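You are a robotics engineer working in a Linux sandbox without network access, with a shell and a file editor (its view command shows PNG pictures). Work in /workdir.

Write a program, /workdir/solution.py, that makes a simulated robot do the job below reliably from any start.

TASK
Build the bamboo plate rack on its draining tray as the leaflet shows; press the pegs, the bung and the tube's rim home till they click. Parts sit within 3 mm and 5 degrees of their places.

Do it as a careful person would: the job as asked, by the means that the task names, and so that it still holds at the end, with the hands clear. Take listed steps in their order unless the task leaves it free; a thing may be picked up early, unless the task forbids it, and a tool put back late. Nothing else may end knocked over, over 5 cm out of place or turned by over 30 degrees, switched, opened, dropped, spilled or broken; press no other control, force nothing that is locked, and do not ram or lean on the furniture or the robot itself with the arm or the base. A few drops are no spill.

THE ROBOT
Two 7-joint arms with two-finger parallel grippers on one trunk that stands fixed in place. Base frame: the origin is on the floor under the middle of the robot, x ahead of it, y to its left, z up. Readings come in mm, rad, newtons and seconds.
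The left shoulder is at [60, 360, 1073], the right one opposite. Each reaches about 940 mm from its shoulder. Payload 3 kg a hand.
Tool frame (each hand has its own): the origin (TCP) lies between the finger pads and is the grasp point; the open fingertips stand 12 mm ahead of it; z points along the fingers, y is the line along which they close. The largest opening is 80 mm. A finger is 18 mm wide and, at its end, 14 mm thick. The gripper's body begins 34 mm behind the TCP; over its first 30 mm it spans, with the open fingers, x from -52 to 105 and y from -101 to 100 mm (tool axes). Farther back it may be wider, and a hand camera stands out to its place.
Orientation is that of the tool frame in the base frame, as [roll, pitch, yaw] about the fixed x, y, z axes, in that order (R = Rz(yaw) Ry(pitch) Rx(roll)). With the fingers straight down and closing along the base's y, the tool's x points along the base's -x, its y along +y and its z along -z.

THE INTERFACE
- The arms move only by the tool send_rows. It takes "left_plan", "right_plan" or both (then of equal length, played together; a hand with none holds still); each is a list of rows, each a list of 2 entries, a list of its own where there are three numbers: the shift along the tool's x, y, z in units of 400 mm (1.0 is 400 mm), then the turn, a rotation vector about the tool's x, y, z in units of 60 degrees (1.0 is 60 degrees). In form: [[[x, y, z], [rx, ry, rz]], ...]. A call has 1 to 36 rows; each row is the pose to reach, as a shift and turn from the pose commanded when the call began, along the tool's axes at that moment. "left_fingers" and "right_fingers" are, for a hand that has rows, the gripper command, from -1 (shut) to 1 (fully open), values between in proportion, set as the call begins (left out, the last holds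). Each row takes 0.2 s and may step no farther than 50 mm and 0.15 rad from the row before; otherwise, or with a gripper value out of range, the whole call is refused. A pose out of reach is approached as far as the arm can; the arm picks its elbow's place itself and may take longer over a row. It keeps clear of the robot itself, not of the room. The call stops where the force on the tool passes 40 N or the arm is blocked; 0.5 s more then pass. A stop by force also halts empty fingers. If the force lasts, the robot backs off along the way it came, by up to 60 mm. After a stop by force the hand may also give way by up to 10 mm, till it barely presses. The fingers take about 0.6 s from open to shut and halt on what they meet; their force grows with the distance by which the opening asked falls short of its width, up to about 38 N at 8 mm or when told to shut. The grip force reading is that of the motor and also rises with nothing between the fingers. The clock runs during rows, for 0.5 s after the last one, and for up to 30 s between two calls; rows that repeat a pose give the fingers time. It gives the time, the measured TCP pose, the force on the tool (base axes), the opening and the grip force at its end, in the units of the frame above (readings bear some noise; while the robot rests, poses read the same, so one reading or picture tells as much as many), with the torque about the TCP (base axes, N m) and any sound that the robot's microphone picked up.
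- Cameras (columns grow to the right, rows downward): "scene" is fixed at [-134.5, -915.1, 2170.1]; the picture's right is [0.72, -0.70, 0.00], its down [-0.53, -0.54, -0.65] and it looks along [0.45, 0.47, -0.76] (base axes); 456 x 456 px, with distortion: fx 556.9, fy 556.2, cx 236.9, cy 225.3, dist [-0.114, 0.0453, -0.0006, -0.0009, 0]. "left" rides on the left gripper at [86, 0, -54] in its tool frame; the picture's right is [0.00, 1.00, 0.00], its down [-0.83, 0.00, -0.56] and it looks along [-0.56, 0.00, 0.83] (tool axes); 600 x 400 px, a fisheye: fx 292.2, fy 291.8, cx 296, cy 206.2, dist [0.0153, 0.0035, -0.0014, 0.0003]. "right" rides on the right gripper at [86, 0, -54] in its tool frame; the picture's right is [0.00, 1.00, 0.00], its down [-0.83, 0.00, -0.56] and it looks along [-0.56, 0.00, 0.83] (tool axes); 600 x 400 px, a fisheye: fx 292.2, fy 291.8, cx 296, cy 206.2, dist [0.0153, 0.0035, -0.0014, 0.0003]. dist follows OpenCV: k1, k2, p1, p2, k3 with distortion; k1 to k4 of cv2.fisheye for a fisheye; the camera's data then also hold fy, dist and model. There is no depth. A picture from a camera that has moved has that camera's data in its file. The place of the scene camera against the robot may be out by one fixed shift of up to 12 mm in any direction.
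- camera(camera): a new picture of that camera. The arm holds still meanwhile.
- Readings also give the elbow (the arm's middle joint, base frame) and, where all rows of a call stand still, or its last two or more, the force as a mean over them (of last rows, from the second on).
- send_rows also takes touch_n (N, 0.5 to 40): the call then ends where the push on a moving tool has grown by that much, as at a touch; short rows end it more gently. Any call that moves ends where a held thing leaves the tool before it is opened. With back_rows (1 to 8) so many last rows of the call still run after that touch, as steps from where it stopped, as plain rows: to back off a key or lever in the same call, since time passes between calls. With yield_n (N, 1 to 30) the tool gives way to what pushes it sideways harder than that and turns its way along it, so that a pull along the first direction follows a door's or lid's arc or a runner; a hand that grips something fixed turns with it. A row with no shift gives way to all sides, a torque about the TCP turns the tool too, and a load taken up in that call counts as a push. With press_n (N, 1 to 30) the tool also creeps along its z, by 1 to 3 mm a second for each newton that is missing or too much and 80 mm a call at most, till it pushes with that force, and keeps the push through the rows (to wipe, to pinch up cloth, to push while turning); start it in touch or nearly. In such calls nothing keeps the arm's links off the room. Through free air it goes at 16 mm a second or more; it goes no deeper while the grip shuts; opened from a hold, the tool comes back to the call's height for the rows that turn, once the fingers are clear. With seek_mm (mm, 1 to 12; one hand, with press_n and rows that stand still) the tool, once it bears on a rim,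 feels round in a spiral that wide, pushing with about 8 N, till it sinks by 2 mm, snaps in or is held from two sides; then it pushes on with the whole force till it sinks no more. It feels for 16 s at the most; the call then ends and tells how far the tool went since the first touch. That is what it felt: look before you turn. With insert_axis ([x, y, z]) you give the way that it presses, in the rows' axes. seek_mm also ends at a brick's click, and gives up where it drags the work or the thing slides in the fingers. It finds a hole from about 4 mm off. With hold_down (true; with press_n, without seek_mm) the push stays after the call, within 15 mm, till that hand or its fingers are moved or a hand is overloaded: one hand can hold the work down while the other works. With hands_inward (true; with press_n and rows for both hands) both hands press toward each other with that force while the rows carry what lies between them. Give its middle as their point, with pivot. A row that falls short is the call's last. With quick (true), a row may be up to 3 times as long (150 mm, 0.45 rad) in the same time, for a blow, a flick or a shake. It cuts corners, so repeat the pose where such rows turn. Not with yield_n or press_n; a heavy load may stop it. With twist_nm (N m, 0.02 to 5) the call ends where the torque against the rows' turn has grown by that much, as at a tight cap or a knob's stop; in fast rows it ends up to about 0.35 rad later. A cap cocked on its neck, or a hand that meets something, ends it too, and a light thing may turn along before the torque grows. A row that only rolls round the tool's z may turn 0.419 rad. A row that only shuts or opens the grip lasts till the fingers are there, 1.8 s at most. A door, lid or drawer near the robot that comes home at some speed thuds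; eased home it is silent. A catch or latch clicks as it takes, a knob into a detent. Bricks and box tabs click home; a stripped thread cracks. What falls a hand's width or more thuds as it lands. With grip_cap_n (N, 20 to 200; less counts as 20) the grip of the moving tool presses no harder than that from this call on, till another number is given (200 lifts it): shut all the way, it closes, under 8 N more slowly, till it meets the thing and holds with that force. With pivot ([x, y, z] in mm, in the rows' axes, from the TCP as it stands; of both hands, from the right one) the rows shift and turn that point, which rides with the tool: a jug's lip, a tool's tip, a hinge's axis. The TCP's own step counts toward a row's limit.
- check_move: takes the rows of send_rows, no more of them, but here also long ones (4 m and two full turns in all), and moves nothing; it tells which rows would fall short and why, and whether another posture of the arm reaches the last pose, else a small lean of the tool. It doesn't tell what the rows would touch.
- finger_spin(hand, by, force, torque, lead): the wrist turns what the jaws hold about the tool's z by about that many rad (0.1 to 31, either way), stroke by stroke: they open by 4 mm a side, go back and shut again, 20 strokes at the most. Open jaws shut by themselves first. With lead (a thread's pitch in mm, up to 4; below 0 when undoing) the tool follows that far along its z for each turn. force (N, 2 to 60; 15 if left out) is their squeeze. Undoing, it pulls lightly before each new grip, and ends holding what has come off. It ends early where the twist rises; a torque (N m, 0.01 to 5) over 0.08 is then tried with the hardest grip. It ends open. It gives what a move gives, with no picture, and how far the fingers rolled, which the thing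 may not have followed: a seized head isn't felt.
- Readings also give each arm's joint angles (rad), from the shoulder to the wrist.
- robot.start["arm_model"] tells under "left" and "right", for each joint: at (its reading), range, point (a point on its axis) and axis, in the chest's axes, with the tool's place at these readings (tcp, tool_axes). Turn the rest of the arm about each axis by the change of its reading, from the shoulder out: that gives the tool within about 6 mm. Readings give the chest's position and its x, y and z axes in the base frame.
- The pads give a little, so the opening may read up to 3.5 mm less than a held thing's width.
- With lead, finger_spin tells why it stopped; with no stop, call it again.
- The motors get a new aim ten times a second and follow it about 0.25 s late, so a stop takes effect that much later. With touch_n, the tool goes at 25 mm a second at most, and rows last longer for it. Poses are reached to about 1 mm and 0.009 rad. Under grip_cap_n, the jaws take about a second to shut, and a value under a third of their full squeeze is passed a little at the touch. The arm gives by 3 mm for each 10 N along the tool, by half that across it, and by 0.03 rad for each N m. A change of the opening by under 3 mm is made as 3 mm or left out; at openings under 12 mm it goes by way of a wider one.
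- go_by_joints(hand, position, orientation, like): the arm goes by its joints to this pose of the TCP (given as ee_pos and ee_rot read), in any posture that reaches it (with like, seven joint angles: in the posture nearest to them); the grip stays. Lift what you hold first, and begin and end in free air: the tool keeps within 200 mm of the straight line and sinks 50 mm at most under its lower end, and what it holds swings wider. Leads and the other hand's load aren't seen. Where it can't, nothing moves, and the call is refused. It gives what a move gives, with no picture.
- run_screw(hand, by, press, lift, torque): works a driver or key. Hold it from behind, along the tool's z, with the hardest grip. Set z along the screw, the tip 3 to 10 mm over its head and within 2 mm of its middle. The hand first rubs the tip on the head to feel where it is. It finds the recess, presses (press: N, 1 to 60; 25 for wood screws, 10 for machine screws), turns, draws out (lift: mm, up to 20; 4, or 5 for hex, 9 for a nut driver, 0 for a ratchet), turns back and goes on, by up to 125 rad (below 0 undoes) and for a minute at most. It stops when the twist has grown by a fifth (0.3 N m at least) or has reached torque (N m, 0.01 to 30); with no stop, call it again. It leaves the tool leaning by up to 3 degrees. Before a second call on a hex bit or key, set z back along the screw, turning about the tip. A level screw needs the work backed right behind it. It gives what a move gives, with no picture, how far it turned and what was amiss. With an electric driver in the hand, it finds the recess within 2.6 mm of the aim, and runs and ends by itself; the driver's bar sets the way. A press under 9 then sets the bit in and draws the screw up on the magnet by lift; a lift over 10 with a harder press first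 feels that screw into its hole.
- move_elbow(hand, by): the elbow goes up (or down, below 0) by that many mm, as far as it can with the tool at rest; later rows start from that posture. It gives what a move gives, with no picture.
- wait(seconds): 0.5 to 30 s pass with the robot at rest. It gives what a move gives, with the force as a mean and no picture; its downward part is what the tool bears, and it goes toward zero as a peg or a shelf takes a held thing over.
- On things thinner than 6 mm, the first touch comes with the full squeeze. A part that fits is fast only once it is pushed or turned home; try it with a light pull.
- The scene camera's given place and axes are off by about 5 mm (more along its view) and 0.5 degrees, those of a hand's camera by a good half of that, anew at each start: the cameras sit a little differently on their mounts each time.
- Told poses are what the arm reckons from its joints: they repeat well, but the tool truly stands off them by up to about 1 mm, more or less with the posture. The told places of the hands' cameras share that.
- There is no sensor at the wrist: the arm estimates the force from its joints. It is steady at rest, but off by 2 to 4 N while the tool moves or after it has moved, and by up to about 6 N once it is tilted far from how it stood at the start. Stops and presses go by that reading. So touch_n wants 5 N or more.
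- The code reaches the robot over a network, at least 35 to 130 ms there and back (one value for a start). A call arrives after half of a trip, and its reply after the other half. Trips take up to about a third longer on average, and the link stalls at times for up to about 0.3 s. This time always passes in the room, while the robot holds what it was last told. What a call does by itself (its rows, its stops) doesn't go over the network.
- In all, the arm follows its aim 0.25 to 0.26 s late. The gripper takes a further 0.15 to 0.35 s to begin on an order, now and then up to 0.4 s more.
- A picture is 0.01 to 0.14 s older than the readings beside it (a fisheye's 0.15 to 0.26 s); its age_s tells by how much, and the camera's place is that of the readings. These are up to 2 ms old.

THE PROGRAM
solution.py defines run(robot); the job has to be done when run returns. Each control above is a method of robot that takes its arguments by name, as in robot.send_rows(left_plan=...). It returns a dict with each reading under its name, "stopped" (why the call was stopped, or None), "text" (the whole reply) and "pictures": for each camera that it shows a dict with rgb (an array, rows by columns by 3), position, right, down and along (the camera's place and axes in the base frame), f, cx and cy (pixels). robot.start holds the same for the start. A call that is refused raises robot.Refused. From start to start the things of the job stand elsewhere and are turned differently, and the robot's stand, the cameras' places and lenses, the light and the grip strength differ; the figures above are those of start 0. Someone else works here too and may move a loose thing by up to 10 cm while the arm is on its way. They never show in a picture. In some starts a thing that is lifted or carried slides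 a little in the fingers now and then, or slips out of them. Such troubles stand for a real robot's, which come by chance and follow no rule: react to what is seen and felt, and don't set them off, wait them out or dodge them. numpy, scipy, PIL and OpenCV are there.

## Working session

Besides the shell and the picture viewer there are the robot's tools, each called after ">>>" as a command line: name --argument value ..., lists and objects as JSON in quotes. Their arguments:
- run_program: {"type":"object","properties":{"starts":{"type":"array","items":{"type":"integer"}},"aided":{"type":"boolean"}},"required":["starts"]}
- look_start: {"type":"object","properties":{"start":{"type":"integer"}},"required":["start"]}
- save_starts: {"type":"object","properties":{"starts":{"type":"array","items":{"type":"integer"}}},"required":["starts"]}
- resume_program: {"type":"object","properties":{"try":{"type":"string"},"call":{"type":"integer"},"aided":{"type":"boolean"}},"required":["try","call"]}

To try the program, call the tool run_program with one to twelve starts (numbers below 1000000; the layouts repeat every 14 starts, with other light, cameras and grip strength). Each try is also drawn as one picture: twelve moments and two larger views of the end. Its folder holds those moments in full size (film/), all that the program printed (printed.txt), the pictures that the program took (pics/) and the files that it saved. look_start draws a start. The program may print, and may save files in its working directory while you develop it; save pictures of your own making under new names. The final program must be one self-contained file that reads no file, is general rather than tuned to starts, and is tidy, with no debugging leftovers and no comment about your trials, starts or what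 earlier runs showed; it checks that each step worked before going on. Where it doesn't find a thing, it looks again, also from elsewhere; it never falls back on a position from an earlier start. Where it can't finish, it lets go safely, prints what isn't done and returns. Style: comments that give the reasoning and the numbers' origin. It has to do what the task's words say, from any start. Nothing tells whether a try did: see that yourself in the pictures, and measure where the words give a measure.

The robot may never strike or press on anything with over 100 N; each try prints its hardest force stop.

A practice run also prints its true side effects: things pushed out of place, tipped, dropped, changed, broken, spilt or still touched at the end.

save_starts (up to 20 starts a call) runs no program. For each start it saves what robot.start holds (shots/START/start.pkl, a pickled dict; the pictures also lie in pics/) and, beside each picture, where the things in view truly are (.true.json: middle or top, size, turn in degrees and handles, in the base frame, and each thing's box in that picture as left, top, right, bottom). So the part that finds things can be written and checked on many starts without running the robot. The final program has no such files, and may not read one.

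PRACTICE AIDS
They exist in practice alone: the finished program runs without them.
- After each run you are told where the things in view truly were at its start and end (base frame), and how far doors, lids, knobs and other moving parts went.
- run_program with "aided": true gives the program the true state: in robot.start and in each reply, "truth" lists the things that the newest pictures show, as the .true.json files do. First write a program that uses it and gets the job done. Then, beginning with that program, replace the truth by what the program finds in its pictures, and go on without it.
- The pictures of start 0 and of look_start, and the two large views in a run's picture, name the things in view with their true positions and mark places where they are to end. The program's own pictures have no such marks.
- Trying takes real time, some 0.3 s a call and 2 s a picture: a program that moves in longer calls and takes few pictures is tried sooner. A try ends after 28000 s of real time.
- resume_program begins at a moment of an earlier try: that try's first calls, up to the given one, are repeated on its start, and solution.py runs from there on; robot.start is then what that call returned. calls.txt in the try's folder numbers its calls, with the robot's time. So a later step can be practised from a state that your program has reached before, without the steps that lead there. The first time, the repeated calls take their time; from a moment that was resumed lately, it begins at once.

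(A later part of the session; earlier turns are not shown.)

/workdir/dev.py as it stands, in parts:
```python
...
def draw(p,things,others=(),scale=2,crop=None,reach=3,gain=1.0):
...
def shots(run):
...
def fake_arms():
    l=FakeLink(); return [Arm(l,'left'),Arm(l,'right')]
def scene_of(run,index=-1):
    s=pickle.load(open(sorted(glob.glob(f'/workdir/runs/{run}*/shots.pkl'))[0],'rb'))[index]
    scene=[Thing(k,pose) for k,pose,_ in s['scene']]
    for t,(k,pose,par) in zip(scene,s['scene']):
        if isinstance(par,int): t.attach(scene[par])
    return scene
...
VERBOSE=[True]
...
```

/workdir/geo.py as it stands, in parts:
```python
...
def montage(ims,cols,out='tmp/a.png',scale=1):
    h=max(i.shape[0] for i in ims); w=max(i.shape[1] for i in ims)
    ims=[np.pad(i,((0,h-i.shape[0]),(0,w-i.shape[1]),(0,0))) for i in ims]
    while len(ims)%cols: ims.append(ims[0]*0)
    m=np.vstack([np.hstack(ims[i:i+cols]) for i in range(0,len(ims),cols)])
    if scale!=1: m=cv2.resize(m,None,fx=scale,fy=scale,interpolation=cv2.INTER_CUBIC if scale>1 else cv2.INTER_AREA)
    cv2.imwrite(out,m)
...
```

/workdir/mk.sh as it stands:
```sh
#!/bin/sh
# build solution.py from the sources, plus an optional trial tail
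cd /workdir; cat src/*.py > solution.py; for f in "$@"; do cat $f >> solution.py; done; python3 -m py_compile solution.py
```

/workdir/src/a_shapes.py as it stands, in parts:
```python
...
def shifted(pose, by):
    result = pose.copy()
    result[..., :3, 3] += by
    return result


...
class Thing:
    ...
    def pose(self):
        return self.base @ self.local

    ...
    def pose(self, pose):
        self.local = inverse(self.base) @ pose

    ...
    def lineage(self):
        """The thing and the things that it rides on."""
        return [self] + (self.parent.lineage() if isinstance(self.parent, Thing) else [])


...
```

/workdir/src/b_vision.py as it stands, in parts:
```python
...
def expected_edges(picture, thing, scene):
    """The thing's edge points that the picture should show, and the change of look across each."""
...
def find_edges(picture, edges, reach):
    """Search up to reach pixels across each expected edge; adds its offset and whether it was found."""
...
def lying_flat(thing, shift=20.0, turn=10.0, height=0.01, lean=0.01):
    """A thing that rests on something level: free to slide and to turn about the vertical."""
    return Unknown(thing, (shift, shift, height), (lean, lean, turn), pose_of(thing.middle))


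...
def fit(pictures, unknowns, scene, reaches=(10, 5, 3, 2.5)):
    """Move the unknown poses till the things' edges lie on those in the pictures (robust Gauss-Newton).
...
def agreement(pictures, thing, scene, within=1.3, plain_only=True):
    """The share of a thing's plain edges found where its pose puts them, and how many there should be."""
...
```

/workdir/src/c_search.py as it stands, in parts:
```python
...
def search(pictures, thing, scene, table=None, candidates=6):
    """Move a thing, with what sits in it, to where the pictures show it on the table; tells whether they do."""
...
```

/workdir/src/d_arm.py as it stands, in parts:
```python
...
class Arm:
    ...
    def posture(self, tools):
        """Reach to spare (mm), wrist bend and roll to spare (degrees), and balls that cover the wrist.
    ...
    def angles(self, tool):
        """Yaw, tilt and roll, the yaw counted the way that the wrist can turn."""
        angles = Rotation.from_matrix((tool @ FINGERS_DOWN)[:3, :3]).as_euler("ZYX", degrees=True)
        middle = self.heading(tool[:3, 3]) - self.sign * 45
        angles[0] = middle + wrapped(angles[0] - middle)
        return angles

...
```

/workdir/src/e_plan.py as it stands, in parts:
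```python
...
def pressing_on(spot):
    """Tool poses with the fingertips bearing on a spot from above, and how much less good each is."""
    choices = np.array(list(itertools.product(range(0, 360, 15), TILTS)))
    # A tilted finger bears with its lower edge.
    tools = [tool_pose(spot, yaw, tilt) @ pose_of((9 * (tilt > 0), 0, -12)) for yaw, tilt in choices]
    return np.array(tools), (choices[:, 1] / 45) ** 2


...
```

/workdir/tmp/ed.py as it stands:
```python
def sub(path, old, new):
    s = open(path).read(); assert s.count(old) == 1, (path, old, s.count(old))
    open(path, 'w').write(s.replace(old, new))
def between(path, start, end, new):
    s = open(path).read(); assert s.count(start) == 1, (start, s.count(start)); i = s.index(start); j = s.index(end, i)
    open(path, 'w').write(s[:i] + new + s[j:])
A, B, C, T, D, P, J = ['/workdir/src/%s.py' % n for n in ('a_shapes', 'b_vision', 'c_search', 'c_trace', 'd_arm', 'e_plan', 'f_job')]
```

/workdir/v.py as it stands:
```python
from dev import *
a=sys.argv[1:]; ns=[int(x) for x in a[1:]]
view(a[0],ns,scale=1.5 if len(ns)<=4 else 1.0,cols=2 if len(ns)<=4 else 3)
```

View /workdir/tmp/a.png

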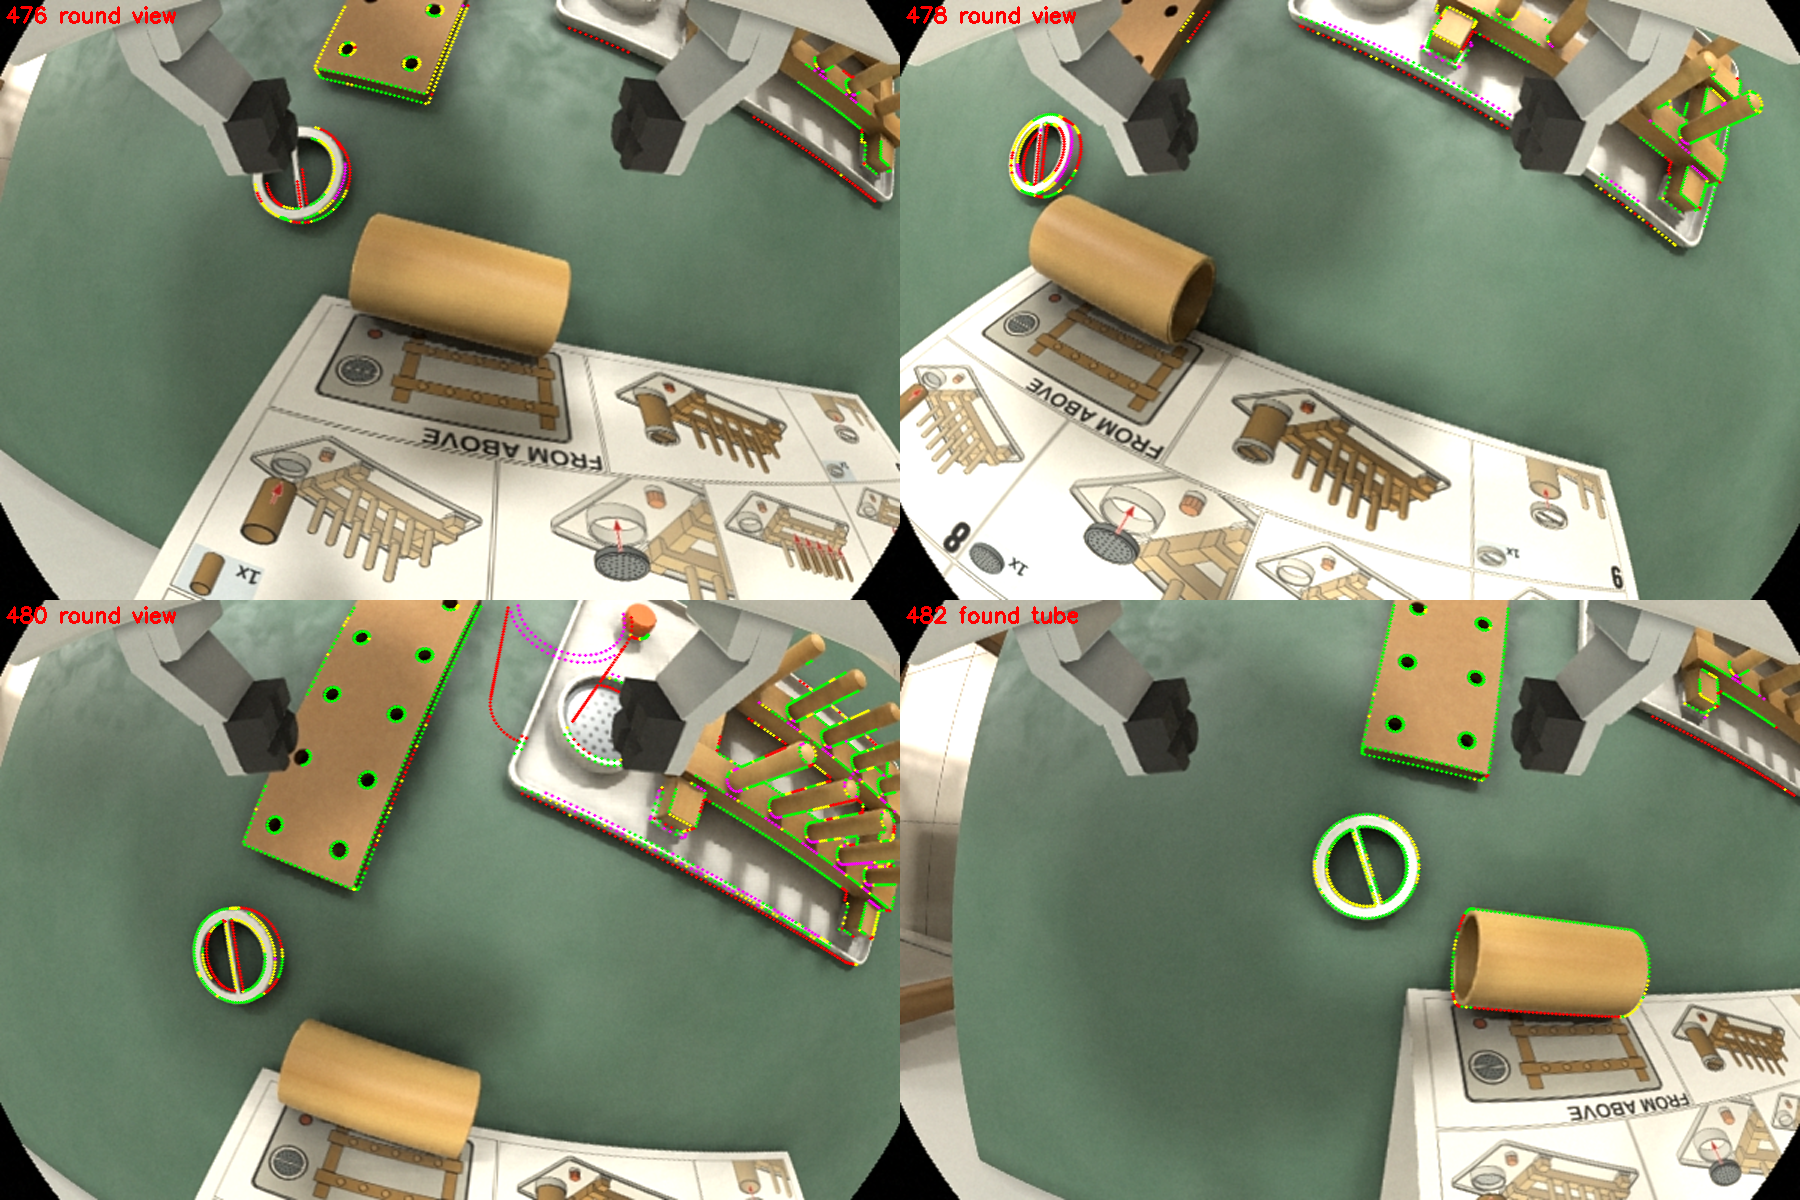

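```bash
cd /workdir; cat > tmp/t_slips.py <<'EOF'
import glob,re,collections
seen={}
for f in sorted(glob.glob('runs/0[3-9]*/log.txt')):
    st=int(re.search(r'start(\d+)',f).group(1))
    if st in seen or st<14: continue
    seen[st]=f
cnt=collections.Counter()
for st,f in seen.items():
    L=open(f).read().splitlines()
    for i,l in enumerate(L):
        if l.startswith('SLIPPED'):
            k=l.split()[1]; cnt[k]+=1
            if k in('tube',):
                nx=[m for m in L[i:i+80] if m.startswith('found '+k)][:2]
                p=re.search(r' p(\[.*?\])',L[i-1]).group(1)
                print(st,k,p,[re.sub(r'\s+',' ',m[m.index('['):]) for m in nx])
print(len(seen),cnt)
EOF
python3 tmp/t_slips.py
```

```text
17 tube [ 870.8 -254.6  869.5] ['[ 905.71 -203.58 766.96] [-1. -0.05 -0. ] pic656', '[ 905.77 -203.52 766.96] [-1. -0.05 -0. ] pic665']
24 tube [ 837.3 -324.3  872.7] ['[ 837.43 -338.76 792.5 ] [0. 0. 1.] pic544']
36 tube [ 800.  -303.5  858.3] ['[ 869.47 -276.4 795.44] [-0.68 -0.01 0.73] pic419']
60 tube [ 796.5 -232.6  857.9] ['[ 841.61 -231.37 792.5 ] [ 0. -0. 1.] pic443']
83 tube [ 766.2 -395.7  870.5] ['[ 768.17 -431.79 792.5 ] [ 0. -0. 1.] pic529']
103 tube [ 717.8 -125.8  877.7] ['[ 717.84 -125.78 792.56] [ 0. -0. 1.] pic456', '[ 968.55 -152.62 766.99] [1. 0. 0.] pic482']
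79 Counter({'foot': 14, 'peg': 9, 'bung': 8, 'sieve': 8, 'rail': 7, 'tube': 6, 'rim': 1})
```

```bash
cd /workdir; ./py -c "
from dev import *
s=scene_of('050_start103'); arms=fake_arms(); arm=arms[1]
tube=[t for t in s if t.kind=='tube'][0]
for th in (0,15,30,45):
  for along in (42,48):
    a=tube.pose[:3,2]; spot=tube.middle+along*a+27*np.array([-np.sin(np.radians(th)),0,np.cos(np.radians(th))])
    tools,c=pressing_on(spot); r=arm.posture(tools)[0]; i=r.argmax()
    print(th,along,spot,r[i],arm.angles(tools[i]))
"
```

```text
0 42 [ 967.21 -194.57  793.98] -11.855775183661763 [195.  50.   0.]
0 48 [ 967.04 -200.57  793.98] -10.686848302869521 [195.  50.   0.]
15 42 [ 960.22 -194.57  793.06] -5.4891553819070396 [195.  50.   0.]
15 48 [ 960.05 -200.57  793.06] -4.312990959251238 [195.  50.   0.]
30 42 [ 953.71 -194.57  790.37] -0.0798327263620422 [195.  50.   0.]
30 48 [ 953.54 -200.57  790.37] 1.1028088105617826 [195.  50.   0.]
45 42 [ 948.11 -194.57  786.08] 3.978089064887172 [195.  50.   0.]
45 48 [ 947.94 -200.57  786.08] 5.165936089195952 [195.  50.   0.]
```

```bash
cd /workdir; grep -B3 "TROUBLE the tray is not" runs/04[6-9]*/log.txt runs/05*/log.txt | grep -E "fits tray|refit tray" | cut -c1-200; echo; grep -h "fits tray" runs/04[7-9]*/log.txt runs/05*/log.txt | sed -E 's/.*\(\(([0-9.]+) .*/\1/' | sort -n | awk '{a[int($1*10)]++} END{for(k=0;k<=10;k++) print k/10,a[k]}' | tr '\n' ';'
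```

```text
runs/047_start74/log.txt-   fits tray ((0.43 88.88) (0.42 89.88))
runs/047_start74/log.txt-refit tray False ([0. 0. 0.] [0. 0. 0.]) pic322
runs/049_start99/log.txt-   fits tray ((0.35 92.50) (0.35 92.50))
runs/049_start99/log.txt-refit tray False ([0. 0. 0.] [0. 0. 0.]) pic301
runs/050_start105/log.txt-   fits tray ((0.00 117.13) (0.00 116.39))
runs/050_start105/log.txt-refit tray False ([0. 0. 0.] [0. 0. 0.]) pic132

0 1;0.1 ;0.2 1;0.3 2;0.4 2;0.5 1;0.6 6;0.7 17;0.8 103;0.9 776;1 120;
```

```bash
cd /workdir; ./py v.py 047_start74 322; cp tmp/a.png tmp/b.png; ./py v.py 049_start99 301; ./py -c "
import cv2,numpy as np
a=cv2.imread('tmp/b.png'); b=cv2.imread('tmp/a.png'); cv2.imwrite('tmp/a.png',np.hstack([a[:,:900],b[:,:900]]))"; grep -B2 -A14 "refit tray False" runs/049_start99/log.txt | head -30 | cut -c1-200
```

```text
   #300 t707.8 send r n14  p[684.7 -41.  871.4] F[0.6 0.9 0.5] q3=0.38 gap12.0 
   fits tray ((0.35 92.50) (0.35 92.50))
refit tray False ([0. 0. 0.] [0. 0. 0.]) pic301
TROUBLE the tray is not where it was
   #302 t716.8 send r n20  p[619.6 159.7 835.2] F[0.3 0.6 1.6] q3=0.01 gap12.0 
   #303 t718.0 send r n3  p[620.2 158.9 826. ] F[1.2 1.1 1.5] q3=0.01 gap12.0 
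   fits peg ((0.99 46.52))
held peg 0.99 ([ 0.11 -2.4  -1.73] [-0.16 -0.    0.  ]) pic304
   #305 t721.9 send r n19 {'touch_n': 6} p[621.4 158.2 802.1] F[0.1 0.  1.5] q3=0.01 gap12.0 stopped in row 16 (right hand): TOUCH
down peg -1.53 ([-0.25 -0.38 -1.53] [-0.2  0.2 -0.2])
   #306 t723.9 send r n5 {'fingers': -0.5} p[621.4 158.2 802.1] F[0.2 0.2 1.1] q3=0.01 gap19.9 
   #307 t725.3 send r n4  p[621.7 158.2 847. ] F[ 0.9  2.  -0.4] q3=0.01 gap19.9 
   #308 t729.9 send r n20 {'fingers': 1.0} p[709.4  -2.  891.2] F[ 0.7  1.5 -1.3] q3=0.37 gap80.0 
   #309 t734.1 send r n18 {'fingers': 1.0} p[763.3 -98.  909.5] F[-2.2  0.4 -2.2] q3=0.37 gap80.0 
round view pic310
   #311 t736.4 send r n8 {'fingers': 1.0} p[683.   21.7 909.8] F[ 0.7  1.7 -0.6] q3=0.37 gap80.0 
round view pic312
```

View /workdir/tmp/a.png

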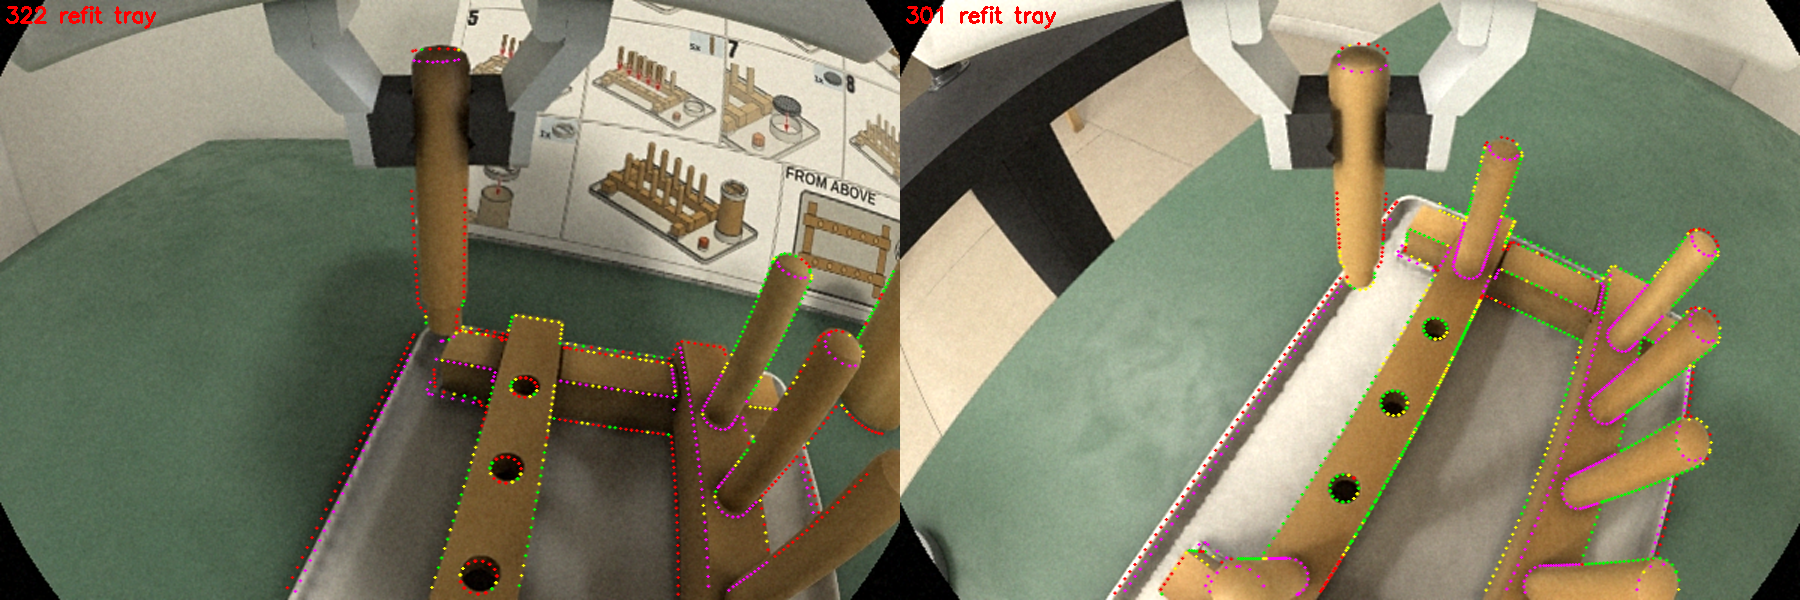

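```bash
cd /workdir; cat > tmp/e1.py <<'EOF'
exec(open('tmp/ed.py').read())
between(B, 'def agreement(', '''        weight = edges["weight"] * (edges["plain"]''', '''def agreement(pictures, thing, scene, within=1.3, plain_only=True):
    """The share of the edges of a thing, and of all that sits in it, found in their places; and how many there are."""
    hits = total = 0.0
    riders = [other for other in scene if thing in other.lineage()[1:]]
    for picture, part in itertools.product(pictures, [thing] + riders):
        edges = find_edges(picture, expected_edges(picture, part, scene), within + 1.5)
''')
EOF
python3 tmp/e1.py; cat > tmp/t_ag.py <<'EOF'
from dev import *
VERBOSE[0]=False
def own(pictures, thing, scene, within):
    hits = total = 0.0
    for picture in pictures:
        edges = find_edges(picture, expected_edges(picture, thing, scene), within + 1.5)
        weight = edges["weight"] * edges["plain"]
        hits += np.sum(weight * (edges["found"] & (np.abs(edges["offset"]) < within))); total += np.sum(weight)
    return hits/max(total,1e-6)
R={'tray':[],'holder':[]}
for run in ['047_start74','049_start99','049_start93','048_start81','050_start105','049_start96']:
    for p in shots(run):
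        if p.what=='refit' and p.kind in R:
            t=[t for t in p.scene if t.kind==p.kind][0]
            U=[lying_flat(t,1.5,.7)]; fit([p],U,p.scene,(9,5,3))
            a,b=own([p],t,p.scene,2.0),agreement([p],t,p.scene,within=2.0)[0]
            t.pose=shifted(t.pose,np.array([30,20,0])); fit([p],[lying_flat(t,1.5,.7)],p.scene,(9,5,3))
            R[p.kind].append((a,b,own([p],t,p.scene,2.0),agreement([p],t,p.scene,within=2.0)[0]))
            if min(a,b)<0.7: print(run,p.number,p.kind,'%.2f %.2f'%(a,b))
for k,v in R.items(): print(k,len(v),np.percentile(np.array(v),[0,5,50,95,100],axis=0).T)
EOF
./py tmp/t_ag.py
```

```text
047_start74 322 tray 0.43 0.83
047_start74 344 tray 0.64 0.79
047_start74 382 tray 0.39 0.79
049_start99 301 tray 0.35 0.86
049_start99 327 tray 0.48 0.76
049_start99 347 tray 0.29 0.84
049_start93 110 tray 0.87 0.69
048_start81 103 tray 0.92 0.63
050_start105 132 tray 0.00 0.00
049_start96 336 tray 0.68 0.90
tray 170 [[0.   0.71 0.96 1.   1.  ]
 [0.   0.77 0.89 0.99 1.  ]
 [0.   0.   0.   0.03 0.05]
 [0.   0.   0.02 0.06 0.09]]
holder 65 [[0.74 0.84 0.99 1.   1.  ]
 [0.76 0.85 0.98 1.   1.  ]
 [0.   0.   0.02 0.09 0.32]
 [0.   0.   0.02 0.1  0.25]]
```

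```bash
cd /workdir; ./st 049_start93 | sed -E 's/ poke-?[01]\.[0-9]+//g; s/ \([0-9. ]+\)//g' | cut -c1-900; n=$(grep -n "sought peg -24" runs/049_start93/log.txt | cut -d: -f1); head -$n runs/049_start93/log.txt | tac | awk '/^plan peg/{print; exit} {print}' | tac | grep -E "^(plan|held|sight|gripped|tap|sought|early|refit)" | sed 's/  */ /g' | cut -c1-190 | awk '/^tap/{printf "%s%s%s ", $3,$4,$5; next} {print}'
```

```text
049_start93 buR 2.5 !24 | foL 0.8 | foL 0.5 | raL 0.5 | raL 0.5 | pe*3 | peR 11.5 12.2 5.2 !15 | pe*1 | peR 11.7 11.7 11.7 11.6 11.8 11.7 11.5 11.7 11.6 11.7 11.9 11.8 11.8 11.8 11.6 11.8 11.7 11.7 11.6 11.5 11.5 11.7 11.7 11.5 11.5 11.5 11.3 11.4 10.0 ~-24.71 <peg does not go in> down-4.99 {[633.06 242.91 746.42] [ 1. -0. -0.] pic348} | peL>rest down-0.56 {[660.91 238.38 779.25] [ 0. -0. 1.] pic370} | pe*3 | peR 12.0 10.1 ~0.40 !15 | pe*1 | siR -0.1 | tuR 0.5 | riR 1.6 !24
plan peg right 0.11 [157.2 20. -0. ] [158.42 20. 0. ] [ 0. 0. 64.35] [775.1 -4.09 803.25] [-0. -0. 1.] True
refit holder True ([ 0.34 -0.32 -0. ] [ 0. -0. -0.05]) pic245
gripped 11.90 ([ 0.02 -0.28 -0.37] [-0.08 -0.29 -0.04])
refit tray True ([ 0.04 -0.09 0. ] [-0. 0. -0.16]) pic251
held peg 0.44 ([ 0.97 1.45 -0.11] [ 0.17 -0.13 0. ]) pic251
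sight peg ([ 0.64 1.56 -0. ] [-0.01 0.03 0. ]) ([-0.32 0.07 -0. ] [-0. 0. 0.14]) (0.47 26.74) (0.90 174.85) pic251
early peg 29.00
refit tray True ([-0.1 -0.04 0. ] [ 0. 0. -0.07]) pic256
held peg 0.37 ([-2.08 1.46 -0.2 ] [1. 1.2 0.2]) pic256
sight peg ([ 0.37 0.19 -0. ] [-0.04 0.06 0. ]) ([-0. 0.2 -0. ] [-0. 0. 0.06]) (0.21 18.56) (0.93 183.68) pic256
sight peg ([ 0.57 0.52 -0.01] [-0.05 0.15 0. ]) ([-0.08 0.01 -0. ] [-0. 0. 0.04]) (0.63 9.26) (0.89 254.26) pic259
11.69[5.930.88] 11.70[0.0.] 11.70[-0.550.51] 11.60[0.09 11.80[0.791.03] 11.70[-1.48-0.26] 11.50[1.41 11.70[-0.481.77] 11.60[-0.92-1.76] refit tray True ([0.12 0.06 0. ] [0. 0. 0.02]) pic280
held peg 0.25 ([-15.59 3.95 1.06] [ 3.05 11.49 -0.03]) pic280
sight peg ([ 0.21 0.11 -0. ] [-0.04 0.07 -0. ]) ([ 0.11 0.25 -0. ] [-0. 0. -0.02]) (0.17 18.01) (0.95 178.54) pic280
sight peg ([ 0.62 0.42 -0.01] [-0.03 0.17 0. ]) ([-0.01 -0.17 -0. ] [-0. 0. 0.02]) (0.59 10.48) (0.89 271.20) pic283
11.70[5.930.88] 11.90[0.0.] 11.81[-0.550.51] 11.81[0.09 11.79[0.791.03] 11.60[-1.48-0.26] 11.81[1.41 11.71[-0.481.77] 11.71[-0.92-1.76] 11.60[1.990.73] 11.49[-2.080.86] refit tray True ([0.16 0.15 0. ] [0. 0. 0.01]) pic308
held peg 0.40 ([-12.21 14.06 1.26] [10.51 9.36 1.87]) pic308
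sight peg ([ 0.34 0.19 -0.01] [-0.07 0.11 -0. ]) ([ 0.16 0.32 -0. ] [-0. 0. -0.05]) (0.17 17.18) (0.91 184.94) pic308
sight peg ([ 0.69 0.62 -0.01] [-0.08 0.19 0. ]) ([ 0.08 -0.03 -0. ] [-0. 0. 0.02]) (0.60 10.35) (0.88 272.54) pic311
11.50[5.940.88] 11.71[0.0.] 11.70[-0.550.51] 11.50[0.09 11.52[0.791.03] 11.50[-1.48-0.26] 11.30[1.41 11.40[-0.481.77] 10.00[-0.92-1.76] sought peg -24.71
```

```bash
cd /workdir; cat > tmp/t_c.py <<'EOF'
from dev import *
run=sys.argv[1]; ims=[]
for n in map(int,sys.argv[2:]):
    p=[p for p in shots(run) if p.number==n][-1]
    im=draw(p,[t for t in p.scene if t.kind!='leaflet'],scale=2.6,gain=1.3)
    ims.append(np.ascontiguousarray(im[:760,470:1100]))
montage(ims,3)
EOF
./py tmp/t_c.py 049_start93 251 256 259
```

```text
(no output)
```

View /workdir/tmp/a.png

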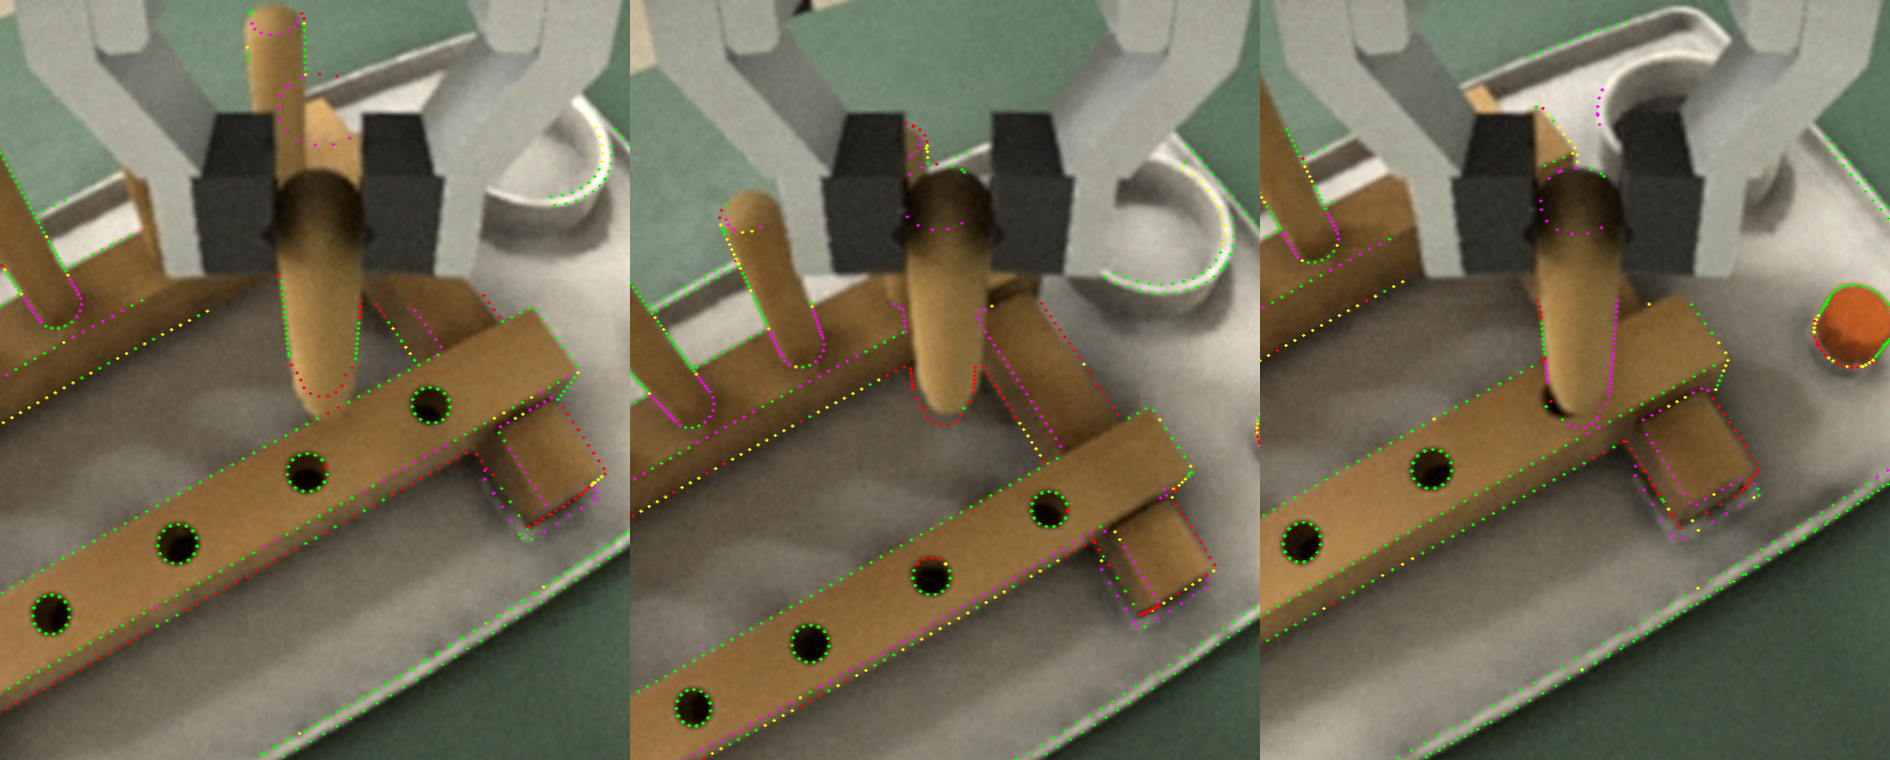

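```bash
cd /workdir; ./mk.sh tmp/log.py
```

```text
(no output)
```

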